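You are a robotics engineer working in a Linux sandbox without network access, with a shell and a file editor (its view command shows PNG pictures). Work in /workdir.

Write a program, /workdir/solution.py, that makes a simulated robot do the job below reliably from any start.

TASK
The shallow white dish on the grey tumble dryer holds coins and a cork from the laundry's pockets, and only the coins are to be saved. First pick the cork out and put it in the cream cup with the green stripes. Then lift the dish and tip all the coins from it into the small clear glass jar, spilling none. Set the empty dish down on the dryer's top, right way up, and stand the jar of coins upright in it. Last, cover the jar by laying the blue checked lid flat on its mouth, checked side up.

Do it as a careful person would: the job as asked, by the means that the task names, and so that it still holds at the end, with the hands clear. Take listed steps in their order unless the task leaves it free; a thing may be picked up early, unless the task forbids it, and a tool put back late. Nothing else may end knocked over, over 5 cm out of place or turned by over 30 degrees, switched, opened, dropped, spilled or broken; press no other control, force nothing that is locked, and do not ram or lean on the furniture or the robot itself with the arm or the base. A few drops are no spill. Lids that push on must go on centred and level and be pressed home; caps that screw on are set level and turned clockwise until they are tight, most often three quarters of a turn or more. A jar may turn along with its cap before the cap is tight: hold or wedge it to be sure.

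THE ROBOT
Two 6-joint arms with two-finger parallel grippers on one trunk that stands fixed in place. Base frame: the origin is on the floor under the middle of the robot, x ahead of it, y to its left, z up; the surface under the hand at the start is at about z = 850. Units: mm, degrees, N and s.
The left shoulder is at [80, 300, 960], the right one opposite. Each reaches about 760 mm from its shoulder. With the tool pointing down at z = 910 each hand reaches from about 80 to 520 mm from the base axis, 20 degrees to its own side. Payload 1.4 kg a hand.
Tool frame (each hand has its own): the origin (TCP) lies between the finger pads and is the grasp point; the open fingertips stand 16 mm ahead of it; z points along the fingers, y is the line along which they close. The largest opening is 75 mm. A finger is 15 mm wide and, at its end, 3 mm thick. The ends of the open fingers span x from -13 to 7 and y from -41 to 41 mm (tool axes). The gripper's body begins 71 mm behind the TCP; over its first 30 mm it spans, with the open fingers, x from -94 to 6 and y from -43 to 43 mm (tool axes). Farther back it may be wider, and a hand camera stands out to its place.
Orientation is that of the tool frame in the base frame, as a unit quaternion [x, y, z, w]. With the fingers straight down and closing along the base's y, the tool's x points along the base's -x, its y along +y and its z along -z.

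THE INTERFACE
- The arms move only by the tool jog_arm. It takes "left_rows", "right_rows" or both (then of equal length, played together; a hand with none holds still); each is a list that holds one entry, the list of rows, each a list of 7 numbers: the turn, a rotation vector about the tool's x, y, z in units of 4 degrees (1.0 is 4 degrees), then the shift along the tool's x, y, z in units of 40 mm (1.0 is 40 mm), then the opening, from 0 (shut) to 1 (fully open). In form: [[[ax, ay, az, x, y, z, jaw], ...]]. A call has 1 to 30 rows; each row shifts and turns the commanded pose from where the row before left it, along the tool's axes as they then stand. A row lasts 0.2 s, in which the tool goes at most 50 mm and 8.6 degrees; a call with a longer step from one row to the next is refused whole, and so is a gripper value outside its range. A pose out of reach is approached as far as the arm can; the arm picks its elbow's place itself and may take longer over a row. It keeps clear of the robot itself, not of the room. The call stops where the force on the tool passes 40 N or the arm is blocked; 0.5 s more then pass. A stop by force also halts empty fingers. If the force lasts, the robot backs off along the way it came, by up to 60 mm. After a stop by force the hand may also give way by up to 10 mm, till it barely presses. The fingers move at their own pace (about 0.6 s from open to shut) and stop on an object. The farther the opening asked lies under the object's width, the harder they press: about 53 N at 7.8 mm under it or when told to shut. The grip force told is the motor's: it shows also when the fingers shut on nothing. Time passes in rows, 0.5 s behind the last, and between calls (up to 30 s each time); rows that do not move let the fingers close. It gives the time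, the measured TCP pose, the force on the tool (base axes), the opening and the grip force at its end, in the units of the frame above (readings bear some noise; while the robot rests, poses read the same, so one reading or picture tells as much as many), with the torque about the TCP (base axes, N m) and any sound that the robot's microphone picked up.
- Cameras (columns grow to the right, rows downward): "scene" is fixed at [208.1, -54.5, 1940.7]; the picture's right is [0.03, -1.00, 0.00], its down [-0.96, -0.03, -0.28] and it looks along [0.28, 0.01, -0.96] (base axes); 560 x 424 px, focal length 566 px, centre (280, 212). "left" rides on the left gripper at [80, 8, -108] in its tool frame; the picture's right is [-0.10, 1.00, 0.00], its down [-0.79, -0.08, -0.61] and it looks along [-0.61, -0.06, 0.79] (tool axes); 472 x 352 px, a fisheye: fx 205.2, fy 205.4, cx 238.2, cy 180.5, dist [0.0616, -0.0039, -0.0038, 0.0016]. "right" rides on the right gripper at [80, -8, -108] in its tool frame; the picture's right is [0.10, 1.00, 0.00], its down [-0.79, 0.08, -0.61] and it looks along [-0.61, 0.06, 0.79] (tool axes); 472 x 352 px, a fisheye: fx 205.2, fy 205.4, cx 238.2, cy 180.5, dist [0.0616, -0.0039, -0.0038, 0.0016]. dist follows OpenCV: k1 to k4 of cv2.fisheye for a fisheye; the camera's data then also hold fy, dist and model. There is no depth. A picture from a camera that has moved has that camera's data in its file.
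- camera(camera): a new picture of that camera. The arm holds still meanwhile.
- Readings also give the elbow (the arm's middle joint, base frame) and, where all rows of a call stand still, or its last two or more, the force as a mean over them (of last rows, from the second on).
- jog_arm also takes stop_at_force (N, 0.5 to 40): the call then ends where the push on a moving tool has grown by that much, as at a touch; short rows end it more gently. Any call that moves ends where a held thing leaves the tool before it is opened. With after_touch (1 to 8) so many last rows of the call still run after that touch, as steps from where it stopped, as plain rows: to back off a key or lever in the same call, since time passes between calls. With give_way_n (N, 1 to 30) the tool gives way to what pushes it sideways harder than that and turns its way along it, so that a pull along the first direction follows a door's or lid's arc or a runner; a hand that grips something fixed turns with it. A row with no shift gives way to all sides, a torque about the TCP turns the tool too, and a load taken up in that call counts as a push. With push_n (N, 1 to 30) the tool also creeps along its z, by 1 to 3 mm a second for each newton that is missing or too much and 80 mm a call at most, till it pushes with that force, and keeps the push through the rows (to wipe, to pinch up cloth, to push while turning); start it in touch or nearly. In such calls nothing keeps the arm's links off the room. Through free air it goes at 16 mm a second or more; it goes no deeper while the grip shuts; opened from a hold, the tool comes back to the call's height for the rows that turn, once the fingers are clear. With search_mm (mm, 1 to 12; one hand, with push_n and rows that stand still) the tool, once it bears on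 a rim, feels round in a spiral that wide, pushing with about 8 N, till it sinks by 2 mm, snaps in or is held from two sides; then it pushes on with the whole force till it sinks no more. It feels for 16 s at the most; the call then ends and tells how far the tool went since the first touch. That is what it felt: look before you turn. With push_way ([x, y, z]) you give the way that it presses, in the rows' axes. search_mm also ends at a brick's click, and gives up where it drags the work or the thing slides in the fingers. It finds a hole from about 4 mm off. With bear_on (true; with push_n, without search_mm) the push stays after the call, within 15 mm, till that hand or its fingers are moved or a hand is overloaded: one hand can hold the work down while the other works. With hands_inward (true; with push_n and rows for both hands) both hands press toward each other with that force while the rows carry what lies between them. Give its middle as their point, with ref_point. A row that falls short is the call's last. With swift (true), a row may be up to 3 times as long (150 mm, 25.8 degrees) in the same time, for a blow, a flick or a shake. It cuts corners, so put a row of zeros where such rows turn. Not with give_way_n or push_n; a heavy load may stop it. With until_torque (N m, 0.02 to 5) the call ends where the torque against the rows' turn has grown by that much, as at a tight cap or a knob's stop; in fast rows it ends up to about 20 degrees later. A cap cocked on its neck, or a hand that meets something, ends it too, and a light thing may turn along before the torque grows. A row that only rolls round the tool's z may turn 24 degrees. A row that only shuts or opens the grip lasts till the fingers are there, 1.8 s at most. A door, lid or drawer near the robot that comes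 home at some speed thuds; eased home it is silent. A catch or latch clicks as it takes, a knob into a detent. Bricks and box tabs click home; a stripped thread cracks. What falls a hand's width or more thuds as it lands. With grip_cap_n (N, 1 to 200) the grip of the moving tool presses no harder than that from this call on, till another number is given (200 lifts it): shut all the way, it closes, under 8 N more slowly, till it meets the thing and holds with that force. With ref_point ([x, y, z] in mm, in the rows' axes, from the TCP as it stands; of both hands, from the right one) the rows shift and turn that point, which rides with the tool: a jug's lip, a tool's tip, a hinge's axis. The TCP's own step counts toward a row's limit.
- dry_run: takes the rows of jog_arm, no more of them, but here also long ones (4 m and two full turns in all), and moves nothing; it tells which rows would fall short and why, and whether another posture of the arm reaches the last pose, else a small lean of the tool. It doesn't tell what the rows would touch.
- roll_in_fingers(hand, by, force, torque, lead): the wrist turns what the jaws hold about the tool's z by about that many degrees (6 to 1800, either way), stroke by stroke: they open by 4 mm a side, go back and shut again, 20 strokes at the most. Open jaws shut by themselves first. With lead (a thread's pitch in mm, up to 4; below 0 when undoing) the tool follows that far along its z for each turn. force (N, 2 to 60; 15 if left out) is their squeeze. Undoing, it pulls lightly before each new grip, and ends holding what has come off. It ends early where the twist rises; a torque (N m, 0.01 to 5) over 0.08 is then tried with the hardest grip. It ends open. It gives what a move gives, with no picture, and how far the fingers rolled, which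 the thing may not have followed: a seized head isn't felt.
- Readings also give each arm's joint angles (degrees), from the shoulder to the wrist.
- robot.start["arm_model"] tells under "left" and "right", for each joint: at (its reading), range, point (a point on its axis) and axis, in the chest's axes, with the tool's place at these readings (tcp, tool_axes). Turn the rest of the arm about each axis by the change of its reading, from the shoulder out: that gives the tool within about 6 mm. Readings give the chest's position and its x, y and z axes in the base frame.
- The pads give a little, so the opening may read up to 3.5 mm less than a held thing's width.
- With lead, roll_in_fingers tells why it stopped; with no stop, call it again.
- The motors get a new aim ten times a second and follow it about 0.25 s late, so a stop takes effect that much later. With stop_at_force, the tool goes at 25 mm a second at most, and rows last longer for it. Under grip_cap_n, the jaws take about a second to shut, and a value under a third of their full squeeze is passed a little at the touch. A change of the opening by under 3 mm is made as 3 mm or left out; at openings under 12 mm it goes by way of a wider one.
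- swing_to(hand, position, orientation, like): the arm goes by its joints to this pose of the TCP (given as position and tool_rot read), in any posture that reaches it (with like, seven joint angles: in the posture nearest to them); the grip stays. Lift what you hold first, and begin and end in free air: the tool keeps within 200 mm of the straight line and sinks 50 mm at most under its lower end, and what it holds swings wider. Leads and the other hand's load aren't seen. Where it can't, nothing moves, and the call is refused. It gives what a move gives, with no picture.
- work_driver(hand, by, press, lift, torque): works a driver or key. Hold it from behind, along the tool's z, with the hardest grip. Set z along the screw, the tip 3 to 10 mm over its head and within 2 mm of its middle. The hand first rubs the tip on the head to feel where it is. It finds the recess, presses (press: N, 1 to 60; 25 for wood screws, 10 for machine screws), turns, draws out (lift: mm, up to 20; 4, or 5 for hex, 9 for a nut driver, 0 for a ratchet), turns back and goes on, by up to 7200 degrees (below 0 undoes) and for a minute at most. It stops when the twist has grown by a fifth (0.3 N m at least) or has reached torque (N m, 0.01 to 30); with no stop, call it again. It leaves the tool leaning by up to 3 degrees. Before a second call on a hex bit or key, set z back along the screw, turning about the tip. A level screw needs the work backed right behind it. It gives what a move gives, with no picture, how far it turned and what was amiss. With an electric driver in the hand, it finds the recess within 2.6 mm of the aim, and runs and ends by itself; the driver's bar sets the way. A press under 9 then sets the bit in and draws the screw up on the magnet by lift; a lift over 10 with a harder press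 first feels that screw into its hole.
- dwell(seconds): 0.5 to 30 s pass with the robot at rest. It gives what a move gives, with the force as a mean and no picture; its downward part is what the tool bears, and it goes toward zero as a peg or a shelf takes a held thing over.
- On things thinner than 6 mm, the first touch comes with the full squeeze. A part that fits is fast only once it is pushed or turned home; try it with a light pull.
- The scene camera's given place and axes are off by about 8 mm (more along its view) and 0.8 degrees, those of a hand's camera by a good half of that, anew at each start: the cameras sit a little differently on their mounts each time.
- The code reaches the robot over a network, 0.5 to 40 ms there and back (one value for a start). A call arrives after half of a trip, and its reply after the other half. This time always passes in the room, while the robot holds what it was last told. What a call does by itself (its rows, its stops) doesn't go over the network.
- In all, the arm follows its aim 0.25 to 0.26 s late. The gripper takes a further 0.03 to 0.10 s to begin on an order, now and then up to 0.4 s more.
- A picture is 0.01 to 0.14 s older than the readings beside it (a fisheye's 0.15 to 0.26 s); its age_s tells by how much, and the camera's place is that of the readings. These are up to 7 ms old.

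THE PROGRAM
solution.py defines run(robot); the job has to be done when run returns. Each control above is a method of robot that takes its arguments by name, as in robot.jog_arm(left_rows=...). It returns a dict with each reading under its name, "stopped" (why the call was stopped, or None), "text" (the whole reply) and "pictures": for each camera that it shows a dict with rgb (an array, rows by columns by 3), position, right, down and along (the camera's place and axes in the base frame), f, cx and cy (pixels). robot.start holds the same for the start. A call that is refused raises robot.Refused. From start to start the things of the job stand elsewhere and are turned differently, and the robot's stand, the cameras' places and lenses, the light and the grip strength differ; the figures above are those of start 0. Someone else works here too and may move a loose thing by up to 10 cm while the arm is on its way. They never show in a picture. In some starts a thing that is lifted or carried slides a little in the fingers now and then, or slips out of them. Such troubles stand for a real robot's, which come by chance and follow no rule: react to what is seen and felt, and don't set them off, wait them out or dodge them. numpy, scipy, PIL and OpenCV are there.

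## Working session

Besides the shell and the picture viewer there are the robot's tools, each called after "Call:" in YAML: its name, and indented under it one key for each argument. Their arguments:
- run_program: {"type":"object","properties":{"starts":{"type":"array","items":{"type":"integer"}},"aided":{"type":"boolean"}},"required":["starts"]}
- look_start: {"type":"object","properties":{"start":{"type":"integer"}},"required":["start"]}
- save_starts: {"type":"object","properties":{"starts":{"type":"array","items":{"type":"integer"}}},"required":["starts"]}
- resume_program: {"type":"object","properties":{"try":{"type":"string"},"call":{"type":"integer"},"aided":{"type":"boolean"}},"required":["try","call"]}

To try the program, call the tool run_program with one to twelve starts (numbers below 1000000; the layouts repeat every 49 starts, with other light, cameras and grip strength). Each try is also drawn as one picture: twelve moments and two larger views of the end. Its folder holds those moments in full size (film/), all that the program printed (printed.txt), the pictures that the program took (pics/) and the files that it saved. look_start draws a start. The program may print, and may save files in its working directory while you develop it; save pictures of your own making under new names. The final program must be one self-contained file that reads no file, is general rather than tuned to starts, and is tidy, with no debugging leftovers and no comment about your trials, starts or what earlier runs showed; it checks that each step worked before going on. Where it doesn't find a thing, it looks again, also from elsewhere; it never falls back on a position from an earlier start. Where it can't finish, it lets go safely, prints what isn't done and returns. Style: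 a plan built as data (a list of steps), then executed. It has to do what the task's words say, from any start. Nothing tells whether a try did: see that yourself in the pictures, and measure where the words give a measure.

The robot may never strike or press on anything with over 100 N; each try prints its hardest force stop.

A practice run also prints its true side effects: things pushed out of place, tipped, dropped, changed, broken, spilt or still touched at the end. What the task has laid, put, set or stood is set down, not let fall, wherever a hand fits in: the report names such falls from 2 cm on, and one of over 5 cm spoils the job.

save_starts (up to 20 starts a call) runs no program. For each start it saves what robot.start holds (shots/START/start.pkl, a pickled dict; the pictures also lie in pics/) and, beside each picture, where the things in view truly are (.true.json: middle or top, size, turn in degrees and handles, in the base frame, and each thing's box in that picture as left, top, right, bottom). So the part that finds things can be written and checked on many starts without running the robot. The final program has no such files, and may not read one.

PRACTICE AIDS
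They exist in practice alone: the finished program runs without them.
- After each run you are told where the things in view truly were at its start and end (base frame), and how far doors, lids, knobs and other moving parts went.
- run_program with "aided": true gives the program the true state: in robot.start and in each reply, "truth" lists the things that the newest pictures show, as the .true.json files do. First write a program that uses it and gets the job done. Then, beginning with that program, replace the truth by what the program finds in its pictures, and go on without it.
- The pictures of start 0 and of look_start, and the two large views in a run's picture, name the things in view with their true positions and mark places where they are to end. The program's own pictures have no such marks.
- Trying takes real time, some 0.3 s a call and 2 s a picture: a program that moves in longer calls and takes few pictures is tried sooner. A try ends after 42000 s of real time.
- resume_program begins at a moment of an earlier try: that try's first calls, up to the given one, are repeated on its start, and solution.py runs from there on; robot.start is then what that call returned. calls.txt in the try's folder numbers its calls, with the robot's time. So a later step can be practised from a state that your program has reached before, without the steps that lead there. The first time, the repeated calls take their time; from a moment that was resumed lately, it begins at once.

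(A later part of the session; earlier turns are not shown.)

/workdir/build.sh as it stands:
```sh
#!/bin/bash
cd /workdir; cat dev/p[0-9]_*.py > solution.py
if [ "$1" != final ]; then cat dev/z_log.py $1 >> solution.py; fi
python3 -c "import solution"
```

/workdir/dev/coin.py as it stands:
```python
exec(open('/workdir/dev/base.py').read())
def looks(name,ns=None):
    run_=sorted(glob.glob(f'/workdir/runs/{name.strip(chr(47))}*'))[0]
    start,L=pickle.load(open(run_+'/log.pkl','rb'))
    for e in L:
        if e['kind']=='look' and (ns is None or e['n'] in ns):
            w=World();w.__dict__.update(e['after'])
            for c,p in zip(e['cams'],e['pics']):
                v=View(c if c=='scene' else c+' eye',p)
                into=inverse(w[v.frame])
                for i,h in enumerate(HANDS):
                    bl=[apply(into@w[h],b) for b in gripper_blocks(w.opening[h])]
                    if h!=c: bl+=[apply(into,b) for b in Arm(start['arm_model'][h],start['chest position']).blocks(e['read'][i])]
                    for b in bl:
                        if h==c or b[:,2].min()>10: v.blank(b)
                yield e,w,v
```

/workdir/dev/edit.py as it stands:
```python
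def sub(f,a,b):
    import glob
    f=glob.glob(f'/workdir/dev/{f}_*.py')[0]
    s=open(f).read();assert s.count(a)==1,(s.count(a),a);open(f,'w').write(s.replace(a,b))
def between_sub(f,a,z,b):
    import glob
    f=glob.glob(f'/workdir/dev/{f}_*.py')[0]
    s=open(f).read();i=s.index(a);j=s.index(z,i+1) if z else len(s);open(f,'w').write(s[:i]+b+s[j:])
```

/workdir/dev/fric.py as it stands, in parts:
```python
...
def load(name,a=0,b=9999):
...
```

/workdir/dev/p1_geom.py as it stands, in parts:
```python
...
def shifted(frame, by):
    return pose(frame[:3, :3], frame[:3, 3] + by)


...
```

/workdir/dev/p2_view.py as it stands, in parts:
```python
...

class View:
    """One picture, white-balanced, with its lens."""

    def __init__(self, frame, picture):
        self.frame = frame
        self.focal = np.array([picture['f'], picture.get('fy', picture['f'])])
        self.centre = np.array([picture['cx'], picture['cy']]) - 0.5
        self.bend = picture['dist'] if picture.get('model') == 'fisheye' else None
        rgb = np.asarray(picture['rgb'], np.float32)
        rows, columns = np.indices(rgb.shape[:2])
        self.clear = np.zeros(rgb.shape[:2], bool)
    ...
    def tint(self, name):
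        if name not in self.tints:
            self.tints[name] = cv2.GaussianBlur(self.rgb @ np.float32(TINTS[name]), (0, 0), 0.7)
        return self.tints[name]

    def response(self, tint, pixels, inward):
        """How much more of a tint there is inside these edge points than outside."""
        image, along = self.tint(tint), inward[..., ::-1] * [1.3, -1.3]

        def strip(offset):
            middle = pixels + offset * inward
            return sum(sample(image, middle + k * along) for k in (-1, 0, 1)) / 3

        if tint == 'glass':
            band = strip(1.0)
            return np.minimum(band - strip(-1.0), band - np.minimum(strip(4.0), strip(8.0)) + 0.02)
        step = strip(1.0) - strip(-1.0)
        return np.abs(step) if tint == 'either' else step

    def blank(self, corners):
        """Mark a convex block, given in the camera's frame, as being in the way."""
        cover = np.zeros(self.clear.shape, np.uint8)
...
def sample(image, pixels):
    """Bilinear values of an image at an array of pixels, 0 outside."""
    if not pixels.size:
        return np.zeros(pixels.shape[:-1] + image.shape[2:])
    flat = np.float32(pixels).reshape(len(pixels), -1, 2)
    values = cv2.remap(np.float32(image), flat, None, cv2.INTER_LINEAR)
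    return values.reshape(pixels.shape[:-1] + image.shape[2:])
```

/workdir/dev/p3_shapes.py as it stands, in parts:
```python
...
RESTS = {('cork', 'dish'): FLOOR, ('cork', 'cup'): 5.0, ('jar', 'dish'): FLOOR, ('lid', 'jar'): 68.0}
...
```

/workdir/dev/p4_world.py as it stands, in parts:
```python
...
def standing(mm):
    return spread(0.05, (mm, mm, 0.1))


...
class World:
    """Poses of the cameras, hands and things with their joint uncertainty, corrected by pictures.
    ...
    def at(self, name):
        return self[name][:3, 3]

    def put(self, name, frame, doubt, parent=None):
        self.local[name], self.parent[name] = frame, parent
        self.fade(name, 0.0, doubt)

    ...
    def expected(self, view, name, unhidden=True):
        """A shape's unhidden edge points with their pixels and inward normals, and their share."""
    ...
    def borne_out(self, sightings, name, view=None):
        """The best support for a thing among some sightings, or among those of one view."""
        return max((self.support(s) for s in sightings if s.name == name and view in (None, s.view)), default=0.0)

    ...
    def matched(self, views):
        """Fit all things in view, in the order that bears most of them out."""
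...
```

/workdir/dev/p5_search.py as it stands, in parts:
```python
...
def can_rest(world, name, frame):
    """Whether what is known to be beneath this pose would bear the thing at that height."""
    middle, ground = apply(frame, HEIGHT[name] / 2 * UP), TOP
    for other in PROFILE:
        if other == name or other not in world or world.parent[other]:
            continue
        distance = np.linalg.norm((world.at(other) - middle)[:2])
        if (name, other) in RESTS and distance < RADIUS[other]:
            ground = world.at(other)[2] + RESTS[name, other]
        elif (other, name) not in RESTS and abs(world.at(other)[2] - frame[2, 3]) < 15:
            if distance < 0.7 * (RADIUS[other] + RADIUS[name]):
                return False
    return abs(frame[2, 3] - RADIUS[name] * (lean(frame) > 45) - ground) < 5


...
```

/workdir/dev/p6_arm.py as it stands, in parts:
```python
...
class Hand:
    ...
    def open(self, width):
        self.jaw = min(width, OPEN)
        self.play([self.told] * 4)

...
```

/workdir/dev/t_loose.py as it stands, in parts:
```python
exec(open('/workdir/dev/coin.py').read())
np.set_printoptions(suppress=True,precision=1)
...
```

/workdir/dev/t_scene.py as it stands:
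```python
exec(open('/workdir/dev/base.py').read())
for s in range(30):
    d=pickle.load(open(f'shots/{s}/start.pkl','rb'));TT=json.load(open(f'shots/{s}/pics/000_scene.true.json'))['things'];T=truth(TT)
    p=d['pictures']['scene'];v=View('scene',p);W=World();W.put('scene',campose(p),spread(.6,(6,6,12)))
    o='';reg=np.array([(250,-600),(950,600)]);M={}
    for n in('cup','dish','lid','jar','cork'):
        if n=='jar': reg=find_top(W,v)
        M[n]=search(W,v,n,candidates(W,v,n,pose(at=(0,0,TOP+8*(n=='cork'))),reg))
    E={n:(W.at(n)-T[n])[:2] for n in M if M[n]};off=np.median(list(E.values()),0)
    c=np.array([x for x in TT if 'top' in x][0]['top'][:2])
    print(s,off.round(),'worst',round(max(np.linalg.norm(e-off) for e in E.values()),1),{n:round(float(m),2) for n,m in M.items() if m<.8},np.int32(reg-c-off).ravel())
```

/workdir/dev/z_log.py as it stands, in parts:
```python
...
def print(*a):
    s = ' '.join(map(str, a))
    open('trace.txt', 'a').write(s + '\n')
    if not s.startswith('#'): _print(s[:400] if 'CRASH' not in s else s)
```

View /tmp/m.png

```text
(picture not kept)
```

```bash
cd /workdir && cat > /tmp/j2.py <<'E'
exec(open('/workdir/dev/coin.py').read())
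np.set_printoptions(suppress=True,linewidth=200,precision=2)
S=pickle.load(open('/tmp/jars.pkl','rb'));R={}
for r,k,p,wd,clear,t in S:
    w=World();w.__dict__.update(wd);v=View('scene',p);v.clear=clear
    w.put('jar',shifted(w['jar'],(2,-2,0)),standing(4))
    f,seen=w.matched([v])
    ed,px,nr,_=f.expected(v,'jar')
    R.setdefault(k,[]).append((f.borne_out(seen,'jar'),*(f.at('jar')-f.at('dish')-t['jar']+t['dish'])[:2],-np.median(sample(v.tint('glass'),px-2*nr))))
for k in R:
    a=np.array(R[k]);print(k,'sup',a[:,0],'\n err',np.hypot(a[:,1],a[:,2]).round(1),'\n out',a[:,3].round(1))
E
python3 /tmp/j2.py; cat > /tmp/e.py <<'E'
exec(open('/workdir/dev/edit.py').read())
between_sub('p2',"        if tint == 'glass':","        return np.abs(step)","""        step = strip(1.0) - strip(-1.0)
        if tint == 'glass':
            band = strip(1.0) - np.minimum(strip(4.0), strip(8.0)) + 0.02
            return np.where(strip(-2.0) < -WHITE, step, np.minimum(step, band))
""")
sub('p2',"\n\nclass View:","WHITE = 1.35                # times as bright as the top; glass dims such a ground all over, others in a band\n\n\nclass View:")
sub('p5',"elif (other, name) not in RESTS and abs(world.at(other)[2] - frame[2, 3]) < 15:","elif abs(rise) < 15 and abs(rise - RESTS.get((other, name), np.inf)) > 4:")
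sub('p5',"        distance = np.linalg.norm((world.at(other) - middle)[:2])\n","        distance, rise = np.linalg.norm((world.at(other) - middle)[:2]), world.at(other)[2] - frame[2, 3]\n")
E
python3 /tmp/e.py; python3 /tmp/j2.py
```

```text
move_c sup [0.96 1.   0.96 0.94 0.94 0.92 0.94 1.   0.99 0.96 0.9  1.   0.97 1.   0.96 1.   1.   0.99 0.97 0.88 0.97] 
 err [0.9 2.3 1.1 1.  1.9 1.  1.4 3.6 4.  2.8 1.7 1.2 3.7 1.8 0.8 3.5 1.4 1.5 3.8 0.5 2.2] 
 out [1.1 1.3 1.  1.1 1.1 1.  1.  1.2 1.1 1.  1.  1.  0.9 1.1 1.  1.  1.1 1.  0.9 1.1 1. ]
dish_s sup [0.9  0.96 0.82 0.85 0.83 0.93 0.92 0.86 0.92 0.86 0.74 0.74 0.72 0.93 0.91 0.66 0.78] 
 err [1.5 2.  1.9 2.1 0.9 0.2 2.7 0.6 0.6 1.  1.5 1.7 1.4 1.9 1.8 1.6 2.2] 
 out [1.  1.4 1.  0.9 0.9 1.  1.2 1.  0.9 1.  0.9 0.9 0.9 0.9 0.9 0.9 0.8]
stacke sup [0.6  0.68 0.67 1.   0.94 0.65 0.62 0.   0.  ] 
 err [1.9 1.6 2.4 0.4 0.1 1.  1.8 2.9 2.8] 
 out [1.4 1.5 1.7 1.5 1.4 1.5 1.6 1.6 1.4]
move_c sup [0.96 1.   0.96 0.94 0.94 0.92 0.94 0.99 0.99 0.96 0.9  1.   0.97 1.   0.96 1.   1.   0.99 0.97 0.88 0.97] 
 err [0.9 1.8 1.1 1.  1.9 1.  1.4 3.5 4.  2.8 1.7 1.2 3.7 1.8 0.8 3.5 1.4 1.5 3.8 0.5 2.2] 
 out [1.1 1.3 1.  1.1 1.1 1.  1.  1.2 1.1 1.  1.  1.  0.9 1.1 1.  1.  1.1 1.  0.9 1.1 1. ]
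dish_s sup [0.9  0.94 0.82 0.85 0.83 0.93 0.97 0.86 0.92 0.86 0.74 0.74 0.72 0.93 0.91 0.66 0.78] 
 err [1.5 2.2 1.9 2.1 0.9 0.2 2.1 0.6 0.6 1.  1.5 1.7 1.4 1.9 1.8 1.6 2.2] 
 out [1.  1.4 1.  0.9 0.9 1.  1.2 1.  0.9 1.  0.9 0.9 0.9 0.9 0.9 0.9 0.8]
stacke sup [1.   1.   1.   1.   1.   1.   1.   0.94 0.89] 
 err [1.9 0.8 0.9 0.7 0.9 0.8 1.8 1.7 1.7] 
 out [1.4 1.5 1.7 1.5 1.5 1.6 1.7 1.6 1.5]
```

```bash
cd /workdir && sed -i 's/^WHITE = 1.35 /WHITE = 1.25 /' dev/p2_view.py && python3 /tmp/j2.py | grep sup && timeout 550 python3 dev/t_scene.py 2>&1 | tail -32 | cut -c1-170; ./build.sh
```

```text
move_c sup [0.96 1.   0.96 0.94 0.94 0.92 0.94 1.   0.99 0.96 0.9  1.   0.97 1.   0.96 1.   1.   0.99 0.97 0.88 0.97] 
dish_s sup [0.9  0.94 0.82 0.85 0.83 0.93 1.   0.86 0.92 0.86 0.74 0.74 0.72 0.93 0.91 0.66 0.78] 
stacke sup [1.   1.   1.   1.   1.   1.   1.   0.94 1.  ] 
0 [-20.   7.] worst 2.1 {'dish': 0.75} [-271 -289  278  286]
1 [ -6. -12.] worst 2.1 {} [-271 -279  276  284]
2 [-8. -7.] worst 1.7 {} [-271 -286  220  289]
3 [  4. -13.] worst 1.4 {} [-269 -291  278  228]
4 [-2.  2.] worst 1.4 {} [-280 -294  139  289]
5 [-7.  3.] worst 1.9 {} [-274 -291  275  284]
6 [-1.  6.] worst 2.3 {} [-274 -287  121  176]
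7 [-17.  -7.] worst 2.6 {} [-284 -295  207  292]
8 [-5. 10.] worst 1.6 {} [-277 -299  226  280]
9 [-8. -3.] worst 1.6 {} [-276 -288  273  287]
10 [-0. 14.] worst 1.9 {} [-266 -280  283  287]
11 [ -1. -12.] worst 1.9 {} [-277 -248  118  287]
12 [  8. -21.] worst 3.0 {'cup': 0.79, 'lid': 0.64} [-276 -294  273  289]
13 [-2.  4.] worst 4.0 {'dish': 0.64} [-272 -286  271  285]
14 [-6. 17.] worst 2.9 {'dish': 0.75, 'cork': 0.79} [-272 -283  131  276]
15 [ -1. -18.] worst 3.8 {} [-269 -280  280  283]
16 [ -7. -17.] worst 3.5 {} [-270 -291  277  280]
17 [-4. -7.] worst 3.3 {} [-271 -291  278  284]
18 [-10.  12.] worst 2.5 {} [-278 -296  213  283]
19 [-2. -1.] worst 1.4 {'dish': 0.79} [-273 -293  274  282]
20 [-0.  6.] worst 3.0 {} [-272 -290  277  285]
21 [-10.   3.] worst 1.2 {'dish': 0.78} [-277 -293  270  282]
22 [-17. -11.] worst 1.5 {} [-275 -221  220  290]
23 [-17.   3.] worst 3.2 {} [-275 -290  272  265]
24 [ -3. -12.] worst 2.2 {} [-268 -282  281  281]
25 [-8. -5.] worst 2.0 {} [-271 -292  272  283]
26 [-7.  3.] worst 1.4 {} [-270 -287  277  284]
27 [23. -8.] worst 1.9 {'cup': 0.77} [-267 -288  272  251]
28 [-4. -7.] worst 3.6 {} [-269 -211  214  288]
29 [10. -5.] worst 1.2 {'dish': 0.67} [-271 -143  276  284]
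```

Call:
run_program:
  starts: [20,26,27,28,29,50,54,60,58,49]
  aided: true

```text
start 20: the program ran to its end; ended at 296 s after 263 calls; force stops 0; side effects: none; picture: runs/022_start20/film.png
truly, at the start (base frame, mm): cork middle [597.0, -152.0, 878.0], turned -90.0 degrees; rinsed cider cup middle [658.0, 10.0, 879.0], turned 54.0 degrees; trinket dish middle [585.0, -170.0, 862.0], turned -90.0 degrees; yoghurt jar middle [442.0, 83.0, 884.0], turned -133.0 degrees; coin middle [579.0, -184.0, 863.0], turned -170.0 degrees; coin middle [601.0, -186.0, 861.0], turned -51.0 degrees; tumble dryer top top [585.0, 0.0, 850.0], turned -90.0 degrees; spare jam lid middle [449.0, 173.0, 855.0], turned -19.0 degrees; tumble dryer water tank middle [368.0, 188.0, 768.0], slid to 0.0 (shut 0.0, open 200.0); tumble dryer program dial middle [286.0, 5.0, 776.0], turned to 0.0 degrees (shut 0.0, open 315.0); washing machine program dial middle [296.0, 655.0, 776.0], turned to 0.0 degrees (shut 0.0, open 315.0); guest towel middle [570.0, 650.0, 861.0], its own corners [[354.0, 776.0, 853.0], [355.0, 768.0, 859.0], [352.0, 763.0, 864.0], [370.0, 770.0, 870.0]], 26% lying open
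truly, at the end (base frame, mm): cork middle [663.0, 10.0, 876.0], turned -115.0 degrees; rinsed cider cup middle [658.0, 10.0, 879.0], turned 53.0 degrees; trinket dish middle [397.0, -78.0, 862.0], turned -52.0 degrees; yoghurt jar middle [398.0, -82.0, 892.0], turned -153.0 degrees; coin middle [404.0, -84.0, 867.0], turned -69.0 degrees; coin middle [395.0, -91.0, 865.0], turned -93.0 degrees; tumble dryer top top [585.0, 0.0, 850.0], turned -90.0 degrees; spare jam lid middle [397.0, -83.0, 931.0], turned -49.0 degrees; guest towel middle [570.0, 650.0, 861.0], its own corners [[354.0, 776.0, 853.0], [355.0, 768.0, 859.0], [352.0, 763.0, 864.0], [370.0, 770.0, 870.0]], 26% lying open; tumble dryer water tank middle [368.0, 188.0, 768.0], slid to 0.0 (shut 0.0, open 200.0)
truly, parts that move: tumble dryer water tank slides from 0 (shut) to 200 (open) mm: 0 at the start, 0 to 0 on the way, 0 at the end; tumble dryer program dial turns from 0 (shut) to 315 (open) degrees: 0 at the start, 0 to 0 on the way, 0 at the end; washing machine program dial turns from 0 (shut) to 315 (open) degrees: 0 at the start, 0 to 0 on the way, 0 at the end; washing machine start button slides from 0 (shut) to 2 (open) mm: -0 at the start, -0 to -0 on the way, -0 at the end; washing machine power button slides from 0 (shut) to 2 (open) mm: -0 at the start, -0 to -0 on the way, -0 at the end; tumble dryer start button slides from 0 (shut) to 2 (open) mm: -0 at the start, -0 to -0 on the way, -0 at the end; tumble dryer power button slides from 0 (shut) to 2 (open) mm: -0 at the start, -0 to -0 on the way, -0 at the end; washing machine soap drawer slides from 0 (shut) to 200 (open) mm: 0 at the start, 0 to 0 on the way, 0 at the end
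All steps are done.

start 26: the program ran to its end; ended at 323 s after 257 calls; force stops 0; side effects: none; picture: runs/022_start26/film.png
truly, at the start (base frame, mm): cork middle [688.0, -152.0, 878.0], turned -90.0 degrees; rinsed cider cup middle [821.0, -135.0, 879.0], turned -76.0 degrees; trinket dish middle [676.0, -170.0, 862.0], turned -90.0 degrees; yoghurt jar middle [558.0, -60.0, 884.0], turned -76.0 degrees; coin middle [670.0, -184.0, 863.0], turned -170.0 degrees; coin middle [692.0, -186.0, 861.0], turned -51.0 degrees; tumble dryer top top [585.0, 0.0, 850.0], turned -90.0 degrees; spare jam lid middle [625.0, 155.0, 855.0], turned 49.0 degrees; tumble dryer water tank middle [368.0, 188.0, 768.0], slid to 0.0 (shut 0.0, open 200.0); washing machine start button middle [304.0, 395.0, 760.0], slid to -0.0 (shut 0.0, open 2.0); washing machine power button middle [304.0, 500.0, 760.0], slid to -0.0 (shut 0.0, open 2.0); tumble dryer program dial middle [286.0, 5.0, 776.0], turned to 0.0 degrees (shut 0.0, open 315.0); washing machine program dial middle [296.0, 655.0, 776.0], turned to 0.0 degrees (shut 0.0, open 315.0); guest towel middle [570.0, 650.0, 861.0], its own corners [[354.0, 776.0, 853.0], [355.0, 768.0, 859.0], [352.0, 763.0, 864.0], [370.0, 770.0, 870.0]], 26% lying open
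truly, at the end (base frame, mm): cork middle [834.0, -119.0, 877.0], turned -113.0 degrees; rinsed cider cup middle [821.0, -135.0, 879.0], turned -76.0 degrees; trinket dish middle [473.0, 69.0, 862.0], turned -60.0 degrees; yoghurt jar middle [474.0, 70.0, 892.0], turned -60.0 degrees; coin middle [466.0, 75.0, 863.0], turned 176.0 degrees; coin middle [482.0, 64.0, 866.0], turned 123.0 degrees; coin middle [464.0, 73.0, 865.0], turned -160.0 degrees; tumble dryer top top [585.0, 0.0, 850.0], turned -90.0 degrees; spare jam lid middle [473.0, 71.0, 931.0], turned 34.0 degrees; tumble dryer water tank middle [368.0, 188.0, 768.0], slid to 0.0 (shut 0.0, open 200.0)
truly, parts that move: tumble dryer water tank slides from 0 (shut) to 200 (open) mm: 0 at the start, 0 to 0 on the way, 0 at the end; washing machine start button slides from 0 (shut) to 2 (open) mm: -0 at the start, -0 to -0 on the way, -0 at the end; washing machine power button slides from 0 (shut) to 2 (open) mm: -0 at the start, -0 to -0 on the way, -0 at the end; tumble dryer program dial turns from 0 (shut) to 315 (open) degrees: 0 at the start, 0 to 0 on the way, 0 at the end; washing machine program dial turns from 0 (shut) to 315 (open) degrees: 0 at the start, 0 to 0 on the way, 0 at the end; tumble dryer start button slides from 0 (shut) to 2 (open) mm: -0 at the start, -0 to -0 on the way, -0 at the end; tumble dryer power button slides from 0 (shut) to 2 (open) mm: -0 at the start, -0 to -0 on the way, -0 at the end
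All steps are done.

start 27: the program ran to its end; ended at 381 s after 308 calls; force stops 0; side effects: none; picture: runs/022_start27/film.png
truly, at the start (base frame, mm): cork middle [639.0, -52.0, 878.0], turned -90.0 degrees; rinsed cider cup middle [813.0, 142.0, 879.0], turned 68.0 degrees; trinket dish middle [627.0, -70.0, 862.0], turned -90.0 degrees; yoghurt jar middle [571.0, 144.0, 884.0], turned 56.0 degrees; coin middle [621.0, -84.0, 863.0], turned -170.0 degrees; coin middle [643.0, -86.0, 861.0], turned -51.0 degrees; tumble dryer top top [585.0, 100.0, 850.0], turned -90.0 degrees; spare jam lid middle [614.0, 265.0, 855.0], turned 117.0 degrees; tumble dryer water tank middle [368.0, 288.0, 768.0], slid to 0.0 (shut 0.0, open 200.0); tumble dryer program dial middle [286.0, 105.0, 776.0], turned to 0.0 degrees (shut 0.0, open 315.0)
truly, at the end (base frame, mm): cork middle [802.0, 134.0, 874.0], turned -82.0 degrees; rinsed cider cup middle [814.0, 142.0, 879.0], turned 65.0 degrees; trinket dish middle [443.0, 241.0, 862.0], turned -87.0 degrees; yoghurt jar middle [451.0, 237.0, 892.0], turned 61.0 degrees; coin middle [456.0, 244.0, 863.0], turned 18.0 degrees; coin middle [447.0, 228.0, 866.0], turned -115.0 degrees; coin middle [445.0, 246.0, 865.0], turned -163.0 degrees; tumble dryer top top [585.0, 100.0, 850.0], turned -90.0 degrees; spare jam lid middle [450.0, 237.0, 931.0], turned 133.0 degrees; tumble dryer water tank middle [368.0, 288.0, 768.0], slid to 0.0 (shut 0.0, open 200.0); guest towel middle [570.0, 750.0, 861.0], its own corners [[354.0, 876.0, 853.0], [355.0, 868.0, 859.0], [352.0, 863.0, 864.0], [370.0, 870.0, 870.0]], 26% lying open
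truly, parts that move: tumble dryer water tank slides from 0 (shut) to 200 (open) mm: 0 at the start, 0 to 0 on the way, 0 at the end; tumble dryer program dial turns from 0 (shut) to 315 (open) degrees: 0 at the start, 0 to 0 on the way, 0 at the end; tumble dryer power button slides from 0 (shut) to 2 (open) mm: -0 at the start, -0 to -0 on the way, -0 at the end; washing machine start button slides from 0 (shut) to 2 (open) mm: -0 at the start, -0 to -0 on the way, -0 at the end; washing machine power button slides from 0 (shut) to 2 (open) mm: -0 at the start, -0 to -0 on the way, -0 at the end; tumble dryer start button slides from 0 (shut) to 2 (open) mm: -0 at the start, -0 to -0 on the way, -0 at the end; washing machine program dial turns from 0 (shut) to 315 (open) degrees: 0 at the start, 0 to 0 on the way, 0 at the end
All steps are done.

start 28: the program ran to its end; ended at 288 s after 257 calls; force stops 0; side effects: none; picture: runs/022_start28/film.png
truly, at the start (base frame, mm): cork middle [677.0, -202.0, 878.0], turned -90.0 degrees; rinsed cider cup middle [759.0, -83.0, 879.0], turned 73.0 degrees; trinket dish middle [665.0, -220.0, 862.0], turned -90.0 degrees; yoghurt jar middle [492.0, -44.0, 884.0], turned -72.0 degrees; coin middle [659.0, -234.0, 863.0], turned -170.0 degrees; coin middle [681.0, -236.0, 861.0], turned -51.0 degrees; tumble dryer top top [585.0, -50.0, 850.0], turned -90.0 degrees; spare jam lid middle [692.0, 84.0, 855.0], turned 127.0 degrees; washing machine start button middle [304.0, 345.0, 760.0], slid to -0.0 (shut 0.0, open 2.0); tumble dryer water tank middle [368.0, 138.0, 768.0], slid to 0.0 (shut 0.0, open 200.0); washing machine power button middle [304.0, 450.0, 760.0], slid to -0.0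 (shut 0.0, open 2.0); tumble dryer program dial middle [286.0, -45.0, 776.0], turned to 0.0 degrees (shut 0.0, open 315.0); washing machine program dial middle [296.0, 605.0, 776.0], turned to 0.0 degrees (shut 0.0, open 315.0); guest towel middle [570.0, 600.0, 861.0], its own corners [[354.0, 726.0, 853.0], [355.0, 718.0, 859.0], [352.0, 713.0, 864.0], [370.0, 720.0, 870.0]], 26% lying open
truly, at the end (base frame, mm): cork middle [771.0, -86.0, 877.0], turned -120.0 degrees; rinsed cider cup middle [759.0, -83.0, 879.0], turned 73.0 degrees; trinket dish middle [396.0, 72.0, 862.0], turned -51.0 degrees; yoghurt jar middle [399.0, 74.0, 892.0], turned -60.0 degrees; coin middle [395.0, 82.0, 863.0], turned -95.0 degrees; coin middle [407.0, 69.0, 867.0], turned -62.0 degrees; coin middle [407.0, 74.0, 865.0], turned -43.0 degrees; tumble dryer top top [585.0, -50.0, 850.0], turned -90.0 degrees; spare jam lid middle [400.0, 71.0, 931.0], turned 112.0 degrees; tumble dryer start button middle [294.0, -305.0, 760.0], slid to -0.0 (shut 0.0, open 2.0); tumble dryer power button middle [294.0, -200.0, 760.0], slid to -0.0 (shut 0.0, open 2.0); tumble dryer water tank middle [368.0, 138.0, 768.0], slid to 0.0 (shut 0.0, open 200.0)
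truly, parts that move: washing machine start button slides from 0 (shut) to 2 (open) mm: -0 at the start, -0 to -0 on the way, -0 at the end; tumble dryer water tank slides from 0 (shut) to 200 (open) mm: 0 at the start, 0 to 0 on the way, 0 at the end; washing machine power button slides from 0 (shut) to 2 (open) mm: -0 at the start, -0 to -0 on the way, -0 at the end; tumble dryer program dial turns from 0 (shut) to 315 (open) degrees: 0 at the start, 0 to 0 on the way, 0 at the end; washing machine program dial turns from 0 (shut) to 315 (open) degrees: 0 at the start, 0 to 0 on the way, 0 at the end; tumble dryer start button slides from 0 (shut) to 2 (open) mm: -0 at the start, -0 to -0 on the way, -0 at the end; tumble dryer power button slides from 0 (shut) to 2 (open) mm: -0 at the start, -0 to -0 on the way, -0 at the end; washing machine soap drawer slides from 0 (shut) to 200 (open) mm: 0 at the start, 0 to 0 on the way, 0 at the end
All steps are done.

start 29: the program ran to its end; ended at 311 s after 250 calls; force stops 0; side effects: none; picture: runs/022_start29/film.png
truly, at the start (base frame, mm): cork middle [570.0, -252.0, 878.0], turned -90.0 degrees; rinsed cider cup middle [820.0, -142.0, 879.0], turned 90.0 degrees; trinket dish middle [558.0, -270.0, 862.0], turned -90.0 degrees; yoghurt jar middle [510.0, -16.0, 884.0], turned -113.0 degrees; coin middle [552.0, -284.0, 863.0], turned -170.0 degrees; coin middle [574.0, -286.0, 861.0], turned -51.0 degrees; tumble dryer top top [585.0, -100.0, 850.0], turned -90.0 degrees; spare jam lid middle [393.0, 20.0, 855.0], turned -97.0 degrees; tumble dryer water tank middle [368.0, 88.0, 768.0], slid to 0.0 (shut 0.0, open 200.0); tumble dryer program dial middle [286.0, -95.0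, 776.0], turned to 0.0 degrees (shut 0.0, open 315.0); washing machine program dial middle [296.0, 555.0, 776.0], turned to 0.0 degrees (shut 0.0, open 315.0); guest towel middle [570.0, 550.0, 861.0], its own corners [[354.0, 676.0, 853.0], [355.0, 668.0, 859.0], [352.0, 663.0, 864.0], [370.0, 670.0, 870.0]], 26% lying open
truly, at the end (base frame, mm): cork middle [831.0, -147.0, 874.0], turned -123.0 degrees; rinsed cider cup middle [820.0, -142.0, 879.0], turned 89.0 degrees; trinket dish middle [452.0, -161.0, 862.0], turned -75.0 degrees; yoghurt jar middle [455.0, -161.0, 892.0], turned -125.0 degrees; coin middle [445.0, -161.0, 863.0], turned -11.0 degrees; tumble dryer top top [585.0, -100.0, 850.0], turned -90.0 degrees; spare jam lid middle [457.0, -162.0, 931.0], turned -122.0 degrees; washing machine program dial middle [296.0, 555.0, 776.0], turned to 0.0 degrees (shut 0.0, open 315.0); washing machine power button middle [304.0, 400.0, 760.0], slid to -0.0 (shut 0.0, open 2.0); tumble dryer start button middle [294.0, -355.0, 760.0], slid to -0.0 (shut 0.0, open 2.0); guest towel middle [570.0, 550.0, 861.0], its own corners [[354.0, 676.0, 853.0], [355.0, 668.0, 859.0], [352.0, 663.0, 864.0], [370.0, 670.0, 870.0]], 26% lying open; washing machine start button middle [304.0, 295.0, 760.0], slid to -0.0 (shut 0.0, open 2.0); washing machine soap drawer middle [387.0, 736.0, 770.0], slid to 0.0 (shut 0.0, open 200.0)
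truly, parts that move: tumble dryer water tank slides from 0 (shut) to 200 (open) mm: 0 at the start, 0 to 0 on the way, 0 at the end; tumble dryer program dial turns from 0 (shut) to 315 (open) degrees: 0 at the start, 0 to 0 on the way, 0 at the end; washing machine program dial turns from 0 (shut) to 315 (open) degrees: 0 at the start, 0 to 0 on the way, 0 at the end; washing machine start button slides from 0 (shut) to 2 (open) mm: -0 at the start, -0 to -0 on the way, -0 at the end; washing machine power button slides from 0 (shut) to 2 (open) mm: -0 at the start, -0 to -0 on the way, -0 at the end; washing machine soap drawer slides from 0 (shut) to 200 (open) mm: 0 at the start, 0 to 0 on the way, 0 at the end; tumble dryer power button slides from 0 (shut) to 2 (open) mm: -0 at the start, -0 to -0 on the way, -0 at the end; tumble dryer start button slides from 0 (shut) to 2 (open) mm: -0 at the start, -0 to -0 on the way, -0 at the end
All steps are done.

start 50: the program ran to its end; ended at 383 s after 303 calls; force stops 0; side effects: none; picture: runs/022_start50/film.png
truly, at the start (base frame, mm): cork middle [692.0, -152.0, 878.0], turned -90.0 degrees; rinsed cider cup middle [792.0, 71.0, 879.0], turned -134.0 degrees; trinket dish middle [680.0, -170.0, 862.0], turned -90.0 degrees; yoghurt jar middle [610.0, 66.0, 884.0], turned -80.0 degrees; coin middle [674.0, -184.0, 863.0], turned -170.0 degrees; coin middle [696.0, -186.0, 861.0], turned -51.0 degrees; tumble dryer top top [585.0, 0.0, 850.0], turned -90.0 degrees; spare jam lid middle [718.0, 240.0, 855.0], turned 116.0 degrees; tumble dryer water tank middle [368.0, 188.0, 768.0], slid to 0.0 (shut 0.0, open 200.0); tumble dryer program dial middle [286.0, 5.0, 776.0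], turned to 0.0 degrees (shut 0.0, open 315.0); guest towel middle [570.0, 650.0, 861.0], its own corners [[354.0, 776.0, 853.0], [355.0, 768.0, 859.0], [352.0, 763.0, 864.0], [370.0, 770.0, 870.0]], 26% lying open
truly, at the end (base frame, mm): cork middle [814.0, 81.0, 875.0], turned -73.0 degrees; rinsed cider cup middle [792.0, 71.0, 879.0], turned -134.0 degrees; trinket dish middle [472.0, 129.0, 862.0], turned -58.0 degrees; yoghurt jar middle [476.0, 129.0, 892.0], turned -80.0 degrees; coin middle [474.0, 139.0, 863.0], turned -39.0 degrees; coin middle [476.0, 120.0, 866.0], turned 148.0 degrees; coin middle [475.0, 137.0, 865.0], turned -180.0 degrees; tumble dryer top top [585.0, 0.0, 850.0], turned -90.0 degrees; spare jam lid middle [470.0, 131.0, 931.0], turned 99.0 degrees; guest towel middle [570.0, 650.0, 861.0], its own corners [[354.0, 776.0, 853.0], [355.0, 768.0, 859.0], [352.0, 763.0, 864.0], [370.0, 770.0, 870.0]], 26% lying open; tumble dryer water tank middle [368.0, 188.0, 768.0], slid to 0.0 (shut 0.0, open 200.0)
truly, parts that move: tumble dryer water tank slides from 0 (shut) to 200 (open) mm: 0 at the start, 0 to 0 on the way, 0 at the end; tumble dryer program dial turns from 0 (shut) to 315 (open) degrees: 0 at the start, 0 to 0 on the way, 0 at the end; washing machine start button slides from 0 (shut) to 2 (open) mm: -0 at the start, -0 to -0 on the way, -0 at the end; washing machine power button slides from 0 (shut) to 2 (open) mm: -0 at the start, -0 to -0 on the way, -0 at the end; tumble dryer start button slides from 0 (shut) to 2 (open) mm: -0 at the start, -0 to -0 on the way, -0 at the end; tumble dryer power button slides from 0 (shut) to 2 (open) mm: -0 at the start, -0 to -0 on the way, -0 at the end
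All steps are done.

start 54: the program ran to its end; ended at 378 s after 317 calls; force stops 0; side effects: none; picture: runs/022_start54/film.png
truly, at the start (base frame, mm): cork middle [703.0, -152.0, 878.0], turned -90.0 degrees; rinsed cider cup middle [782.0, -4.0, 879.0], turned 37.0 degrees; trinket dish middle [691.0, -170.0, 862.0], turned -90.0 degrees; yoghurt jar middle [618.0, 53.0, 884.0], turned 92.0 degrees; coin middle [685.0, -184.0, 863.0], turned -170.0 degrees; coin middle [707.0, -186.0, 861.0], turned -51.0 degrees; tumble dryer top top [585.0, 0.0, 850.0], turned -90.0 degrees; spare jam lid middle [686.0, 231.0, 855.0], turned -133.0 degrees; tumble dryer water tank middle [368.0, 188.0, 768.0], slid to 0.0 (shut 0.0, open 200.0); washing machine start button middle [304.0, 395.0, 760.0], slid to -0.0 (shut 0.0, open 2.0); washing machine power button middle [304.0, 500.0, 760.0], slid to -0.0 (shut 0.0, open 2.0); tumble dryer program dial middle [286.0, 5.0, 776.0], turned to 0.0 degrees (shut 0.0, open 315.0); washing machine program dial middle [296.0, 655.0, 776.0], turned to 0.0 degrees (shut 0.0, open 315.0); guest towel middle [570.0, 650.0, 861.0], its own corners [[354.0, 776.0, 853.0], [355.0, 768.0, 859.0], [352.0, 763.0, 864.0], [370.0, 770.0, 870.0]], 26% lying open
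truly, at the end (base frame, mm): cork middle [766.0, -15.0, 874.0], turned -67.0 degrees; rinsed cider cup middle [782.0, -4.0, 879.0], turned 38.0 degrees; trinket dish middle [497.0, 144.0, 862.0], turned -57.0 degrees; yoghurt jar middle [505.0, 143.0, 892.0], turned 92.0 degrees; coin middle [501.0, 146.0, 863.0], turned -135.0 degrees; coin middle [510.0, 134.0, 866.0], turned 59.0 degrees; coin middle [495.0, 146.0, 865.0], turned 126.0 degrees; tumble dryer top top [585.0, 0.0, 850.0], turned -90.0 degrees; spare jam lid middle [501.0, 145.0, 931.0], turned -146.0 degrees; washing machine program dial middle [296.0, 655.0, 776.0], turned to 0.0 degrees (shut 0.0, open 315.0); guest towel middle [570.0, 650.0, 861.0], its own corners [[354.0, 776.0, 853.0], [355.0, 768.0, 859.0], [352.0, 763.0, 864.0], [370.0, 770.0, 870.0]], 26% lying open; tumble dryer water tank middle [368.0, 188.0, 768.0], slid to 0.0 (shut 0.0, open 200.0)
truly, parts that move: tumble dryer water tank slides from 0 (shut) to 200 (open) mm: 0 at the start, 0 to 0 on the way, 0 at the end; washing machine start button slides from 0 (shut) to 2 (open) mm: -0 at the start, -0 to -0 on the way, -0 at the end; washing machine power button slides from 0 (shut) to 2 (open) mm: -0 at the start, -0 to -0 on the way, -0 at the end; tumble dryer program dial turns from 0 (shut) to 315 (open) degrees: 0 at the start, 0 to 0 on the way, 0 at the end; washing machine program dial turns from 0 (shut) to 315 (open) degrees: 0 at the start, 0 to 0 on the way, 0 at the end; tumble dryer start button slides from 0 (shut) to 2 (open) mm: -0 at the start, -0 to -0 on the way, -0 at the end; tumble dryer power button slides from 0 (shut) to 2 (open) mm: -0 at the start, -0 to -0 on the way, -0 at the end
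  !! #233 stack>stand>put_down>travel ['stopped in row 11 (left hand): the held thing left the tool; the commanded pose is now the measured one']
  !! setback #233 stack>stand>put_down>travel: ('the jar slipped out of the fingers',)
Setback: the jar slipped out of the fingers.
All steps are done.

start 60: the program ran to its end; ended at 205 s after 162 calls; force stops 0; side effects: none; picture: runs/022_start60/film.png
truly, at the start (base frame, mm): cork middle [484.0, -152.0, 878.0], turned -90.0 degrees; rinsed cider cup middle [545.0, 64.0, 879.0], turned 95.0 degrees; trinket dish middle [472.0, -170.0, 862.0], turned -90.0 degrees; yoghurt jar middle [412.0, 40.0, 884.0], turned -97.0 degrees; coin middle [466.0, -184.0, 863.0], turned -170.0 degrees; coin middle [488.0, -186.0, 861.0], turned -51.0 degrees; tumble dryer top top [635.0, 0.0, 850.0], turned -90.0 degrees; spare jam lid middle [473.0, 203.0, 855.0], turned 160.0 degrees; tumble dryer start button middle [344.0, -255.0, 760.0], slid to -0.0 (shut 0.0, open 2.0); washing machine start button middle [354.0, 395.0, 760.0], slid to -0.0 (shut 0.0, open 2.0); tumble dryer water tank middle [418.0, 188.0, 768.0], slid to 0.0 (shut 0.0, open 200.0); tumble dryer power button middle [344.0, -150.0, 760.0], slid to -0.0 (shut 0.0, open 2.0); washing machine power button middle [354.0, 500.0, 760.0], slid to -0.0 (shut 0.0, open 2.0); tumble dryer program dial middle [336.0, 5.0, 776.0], turned to 0.0 degrees (shut 0.0, open 315.0); washing machine program dial middle [346.0, 655.0, 776.0], turned to 0.0 degrees (shut 0.0, open 315.0); guest towel middle [620.0, 650.0, 861.0], its own corners [[404.0, 776.0, 853.0], [405.0, 768.0, 859.0], [402.0, 763.0, 864.0], [420.0, 770.0, 870.0]], 26%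 lying open
truly, at the end (base frame, mm): cork middle [484.0, -152.0, 878.0], turned -90.0 degrees; rinsed cider cup middle [545.0, 64.0, 879.0], turned 95.0 degrees; trinket dish middle [472.0, -170.0, 862.0], turned -90.0 degrees; yoghurt jar middle [412.0, 40.0, 884.0], turned -97.0 degrees; coin middle [466.0, -184.0, 863.0], turned -170.0 degrees; coin middle [488.0, -186.0, 861.0], turned -51.0 degrees; coin middle [466.0, -185.0, 860.0], turned -90.0 degrees; tumble dryer top top [635.0, 0.0, 850.0], turned -90.0 degrees; spare jam lid middle [473.0, 203.0, 855.0], turned 160.0 degrees; washing machine power button middle [354.0, 500.0, 760.0], slid to -0.0 (shut 0.0, open 2.0); washing machine program dial middle [346.0, 655.0, 776.0], turned to 0.0 degrees (shut 0.0, open 315.0); washing machine start button middle [354.0, 395.0, 760.0], slid to -0.0 (shut 0.0, open 2.0); tumble dryer start button middle [344.0, -255.0, 760.0], slid to -0.0 (shut 0.0, open 2.0); guest towel middle [620.0, 650.0, 861.0], its own corners [[404.0, 776.0, 853.0], [405.0, 768.0, 859.0], [402.0, 763.0, 864.0], [420.0, 770.0, 870.0]], 26% lying open; tumble dryer water tank middle [418.0, 188.0, 768.0], slid to 0.0 (shut 0.0, open 200.0); washing machine soap drawer middle [437.0, 836.0, 770.0], slid to 0.0 (shut 0.0, open 200.0)
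truly, parts that move: tumble dryer start button slides from 0 (shut) to 2 (open) mm: -0 at the start, -0 to -0 on the way, -0 at the end; washing machine start button slides from 0 (shut) to 2 (open) mm: -0 at the start, -0 to -0 on the way, -0 at the end; tumble dryer water tank slides from 0 (shut) to 200 (open) mm: 0 at the start, 0 to 0 on the way, 0 at the end; tumble dryer power button slides from 0 (shut) to 2 (open) mm: -0 at the start, -0 to -0 on the way, -0 at the end; washing machine power button slides from 0 (shut) to 2 (open) mm: -0 at the start, -0 to -0 on the way, -0 at the end; tumble dryer program dial turns from 0 (shut) to 315 (open) degrees: 0 at the start, 0 to 0 on the way, 0 at the end; washing machine program dial turns from 0 (shut) to 315 (open) degrees: 0 at the start, 0 to 0 on the way, 0 at the end; washing machine soap drawer slides from 0 (shut) to 200 (open) mm: 0 at the start, 0 to 0 on the way, 0 at the end
  !! setback #31 move_cork>take>pick_up>home_in: ('the cork is not where it was',)
Setback: the cork is not where it was.
  !! setback #46 move_cork>take>pick_up>home_in: ('the cork is not where it was',)
Setback: the cork is not where it was.
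  !! setback #80 move_cork>take>pick_up: ('the fingers missed the cork',)
Setback: the fingers missed the cork.
  !! setback #108 move_cork>take>pick_up: ('the fingers missed the cork',)
Setback: the fingers missed the cork.
  !! setback #133 move_cork>take>pick_up: ('the fingers missed the cork',)
Setback: the fingers missed the cork.
  !! setback #156 move_cork>take>pick_up: ('the fingers missed the cork',)
Setback: the fingers missed the cork.
Not done: put the cork in the cup; tip the coins into the jar; set the empty dish down; stand the jar in the dish; lay the lid on the jar.

start 58: the program ran to its end; ended at 415 s after 321 calls; force stops 0; side effects: none; picture: runs/022_start58/film.png
truly, at the start (base frame, mm): cork middle [679.0, -152.0, 878.0], turned -90.0 degrees; rinsed cider cup middle [778.0, 11.0, 879.0], turned 60.0 degrees; trinket dish middle [667.0, -170.0, 862.0], turned -90.0 degrees; yoghurt jar middle [594.0, -9.0, 884.0], turned 35.0 degrees; coin middle [661.0, -184.0, 863.0], turned -170.0 degrees; coin middle [683.0, -186.0, 861.0], turned -51.0 degrees; tumble dryer top top [585.0, 0.0, 850.0], turned -90.0 degrees; spare jam lid middle [615.0, 246.0, 855.0], turned -161.0 degrees; tumble dryer water tank middle [368.0, 188.0, 768.0], slid to 0.0 (shut 0.0, open 200.0); tumble dryer program dial middle [286.0, 5.0, 776.0], turned to 0.0 degrees (shut 0.0, open 315.0); washing machine program dial middle [296.0, 655.0, 776.0], turned to 0.0 degrees (shut 0.0, open 315.0); guest towel middle [570.0, 650.0, 861.0], its own corners [[354.0, 776.0, 853.0], [355.0, 768.0, 859.0], [352.0, 763.0, 864.0], [370.0, 770.0, 870.0]], 26% lying open
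truly, at the end (base frame, mm): cork middle [775.0, -12.0, 874.0], turned -91.0 degrees; rinsed cider cup middle [778.0, 11.0, 879.0], turned 60.0 degrees; trinket dish middle [492.0, 121.0, 862.0], turned -61.0 degrees; yoghurt jar middle [496.0, 124.0, 892.0], turned 52.0 degrees; coin middle [485.0, 124.0, 863.0], turned -117.0 degrees; coin middle [488.0, 117.0, 865.0], turned -47.0 degrees; coin middle [507.0, 127.0, 870.0], turned -123.0 degrees; tumble dryer top top [585.0, 0.0, 850.0], turned -90.0 degrees; spare jam lid middle [494.0, 125.0, 931.0], turned -178.0 degrees; guest towel middle [570.0, 650.0, 861.0], its own corners [[354.0, 776.0, 853.0], [355.0, 768.0, 859.0], [352.0, 763.0, 864.0], [370.0, 770.0, 870.0]], 26% lying open; tumble dryer water tank middle [368.0, 188.0, 768.0], slid to 0.0 (shut 0.0, open 200.0)
truly, parts that move: tumble dryer water tank slides from 0 (shut) to 200 (open) mm: 0 at the start, 0 to 0 on the way, 0 at the end; tumble dryer program dial turns from 0 (shut) to 315 (open) degrees: 0 at the start, 0 to 0 on the way, 0 at the end; washing machine program dial turns from 0 (shut) to 315 (open) degrees: 0 at the start, 0 to 0 on the way, 0 at the end; washing machine start button slides from 0 (shut) to 2 (open) mm: -0 at the start, -0 to -0 on the way, -0 at the end; washing machine power button slides from 0 (shut) to 2 (open) mm: -0 at the start, -0 to -0 on the way, -0 at the end; tumble dryer start button slides from 0 (shut) to 2 (open) mm: -0 at the start, -0 to -0 on the way, -0 at the end; tumble dryer power button slides from 0 (shut) to 2 (open) mm: -0 at the start, -0 to -0 on the way, -0 at the end
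  !! setback #20 move_cork>take>pick_up>confirm_free: ('the place chosen for the right hand does not do any more',)
Setback: the place chosen for the right hand does not do any more.
All steps are done.

start 49: the program ran to its end; ended at 283 s after 244 calls; force stops 0; side effects: none; picture: runs/022_start49/film.png
truly, at the start (base frame, mm): cork middle [562.0, -236.0, 878.0], turned -90.0 degrees; rinsed cider cup middle [770.0, -108.0, 879.0], turned 167.0 degrees; trinket dish middle [550.0, -254.0, 862.0], turned -90.0 degrees; yoghurt jar middle [436.0, -111.0, 884.0], turned -161.0 degrees; coin middle [544.0, -268.0, 863.0], turned -170.0 degrees; coin middle [566.0, -270.0, 861.0], turned -51.0 degrees; tumble dryer top top [635.0, -150.0, 850.0], turned -90.0 degrees; spare jam lid middle [429.0, 75.0, 855.0], turned 160.0 degrees; tumble dryer power button middle [344.0, -300.0, 760.0], slid to -0.0 (shut 0.0, open 2.0); washing machine start button middle [354.0, 245.0, 760.0], slid to -0.0 (shut 0.0, open 2.0); washing machine power button middle [354.0, 350.0, 760.0], slid to -0.0 (shut 0.0, open 2.0); tumble dryer start button middle [344.0, -405.0, 760.0], slid to -0.0 (shut 0.0, open 2.0); tumble dryer program dial middle [336.0, -145.0, 776.0], turned to 0.0 degrees (shut 0.0, open 315.0); washing machine program dial middle [346.0, 505.0, 776.0], turned to 0.0 degrees (shut 0.0, open 315.0); tumble dryer water tank middle [418.0, 38.0, 768.0], slid to 0.0 (shut 0.0, open 200.0); guest towel middle [620.0, 500.0, 861.0], its own corners [[404.0, 626.0, 853.0], [405.0, 618.0, 859.0], [402.0, 613.0, 864.0], [420.0, 620.0, 870.0]], 26% lying open
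truly, at the end (base frame, mm): cork middle [768.0, -118.0, 876.0], turned -126.0 degrees; rinsed cider cup middle [770.0, -108.0, 879.0], turned 167.0 degrees; trinket dish middle [496.0, -257.0, 862.0], turned -92.0 degrees; yoghurt jar middle [498.0, -258.0, 892.0], turned 178.0 degrees; coin middle [501.0, -268.0, 863.0], turned 168.0 degrees; coin middle [496.0, -255.0, 867.0], turned -90.0 degrees; coin middle [497.0, -248.0, 864.0], turned 175.0 degrees; tumble dryer top top [635.0, -150.0, 850.0], turned -90.0 degrees; spare jam lid middle [498.0, -260.0, 931.0], turned 121.0 degrees; washing machine program dial middle [346.0, 505.0, 776.0], turned to 0.0 degrees (shut 0.0, open 315.0); tumble dryer start button middle [344.0, -405.0, 760.0], slid to -0.0 (shut 0.0, open 2.0); washing machine power button middle [354.0, 350.0, 760.0], slid to -0.0 (shut 0.0, open 2.0); washing machine soap drawer middle [437.0, 686.0, 770.0], slid to 0.0 (shut 0.0, open 200.0); tumble dryer power button middle [344.0, -300.0, 760.0], slid to -0.0 (shut 0.0, open 2.0); guest towel middle [620.0, 500.0, 861.0], its own corners [[404.0, 626.0, 853.0], [405.0, 618.0, 859.0], [402.0, 613.0, 864.0], [420.0, 620.0, 870.0]], 26% lying open; washing machine start button middle [354.0, 245.0, 760.0], slid to -0.0 (shut 0.0, open 2.0)
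truly, parts that move: tumble dryer power button slides from 0 (shut) to 2 (open) mm: -0 at the start, -0 to -0 on the way, -0 at the end; washing machine start button slides from 0 (shut) to 2 (open) mm: -0 at the start, -0 to -0 on the way, -0 at the end; washing machine power button slides from 0 (shut) to 2 (open) mm: -0 at the start, -0 to -0 on the way, -0 at the end; tumble dryer start button slides from 0 (shut) to 2 (open) mm: -0 at the start, -0 to -0 on the way, -0 at the end; tumble dryer program dial turns from 0 (shut) to 315 (open) degrees: 0 at the start, 0 to 0 on the way, 0 at the end; washing machine program dial turns from 0 (shut) to 315 (open) degrees: 0 at the start, 0 to 0 on the way, 0 at the end; tumble dryer water tank slides from 0 (shut) to 200 (open) mm: 0 at the start, 0 to 0 on the way, 0 at the end; washing machine soap drawer slides from 0 (shut) to 200 (open) mm: 0 at the start, 0 to 0 on the way, 0 at the end
All steps are done.
```

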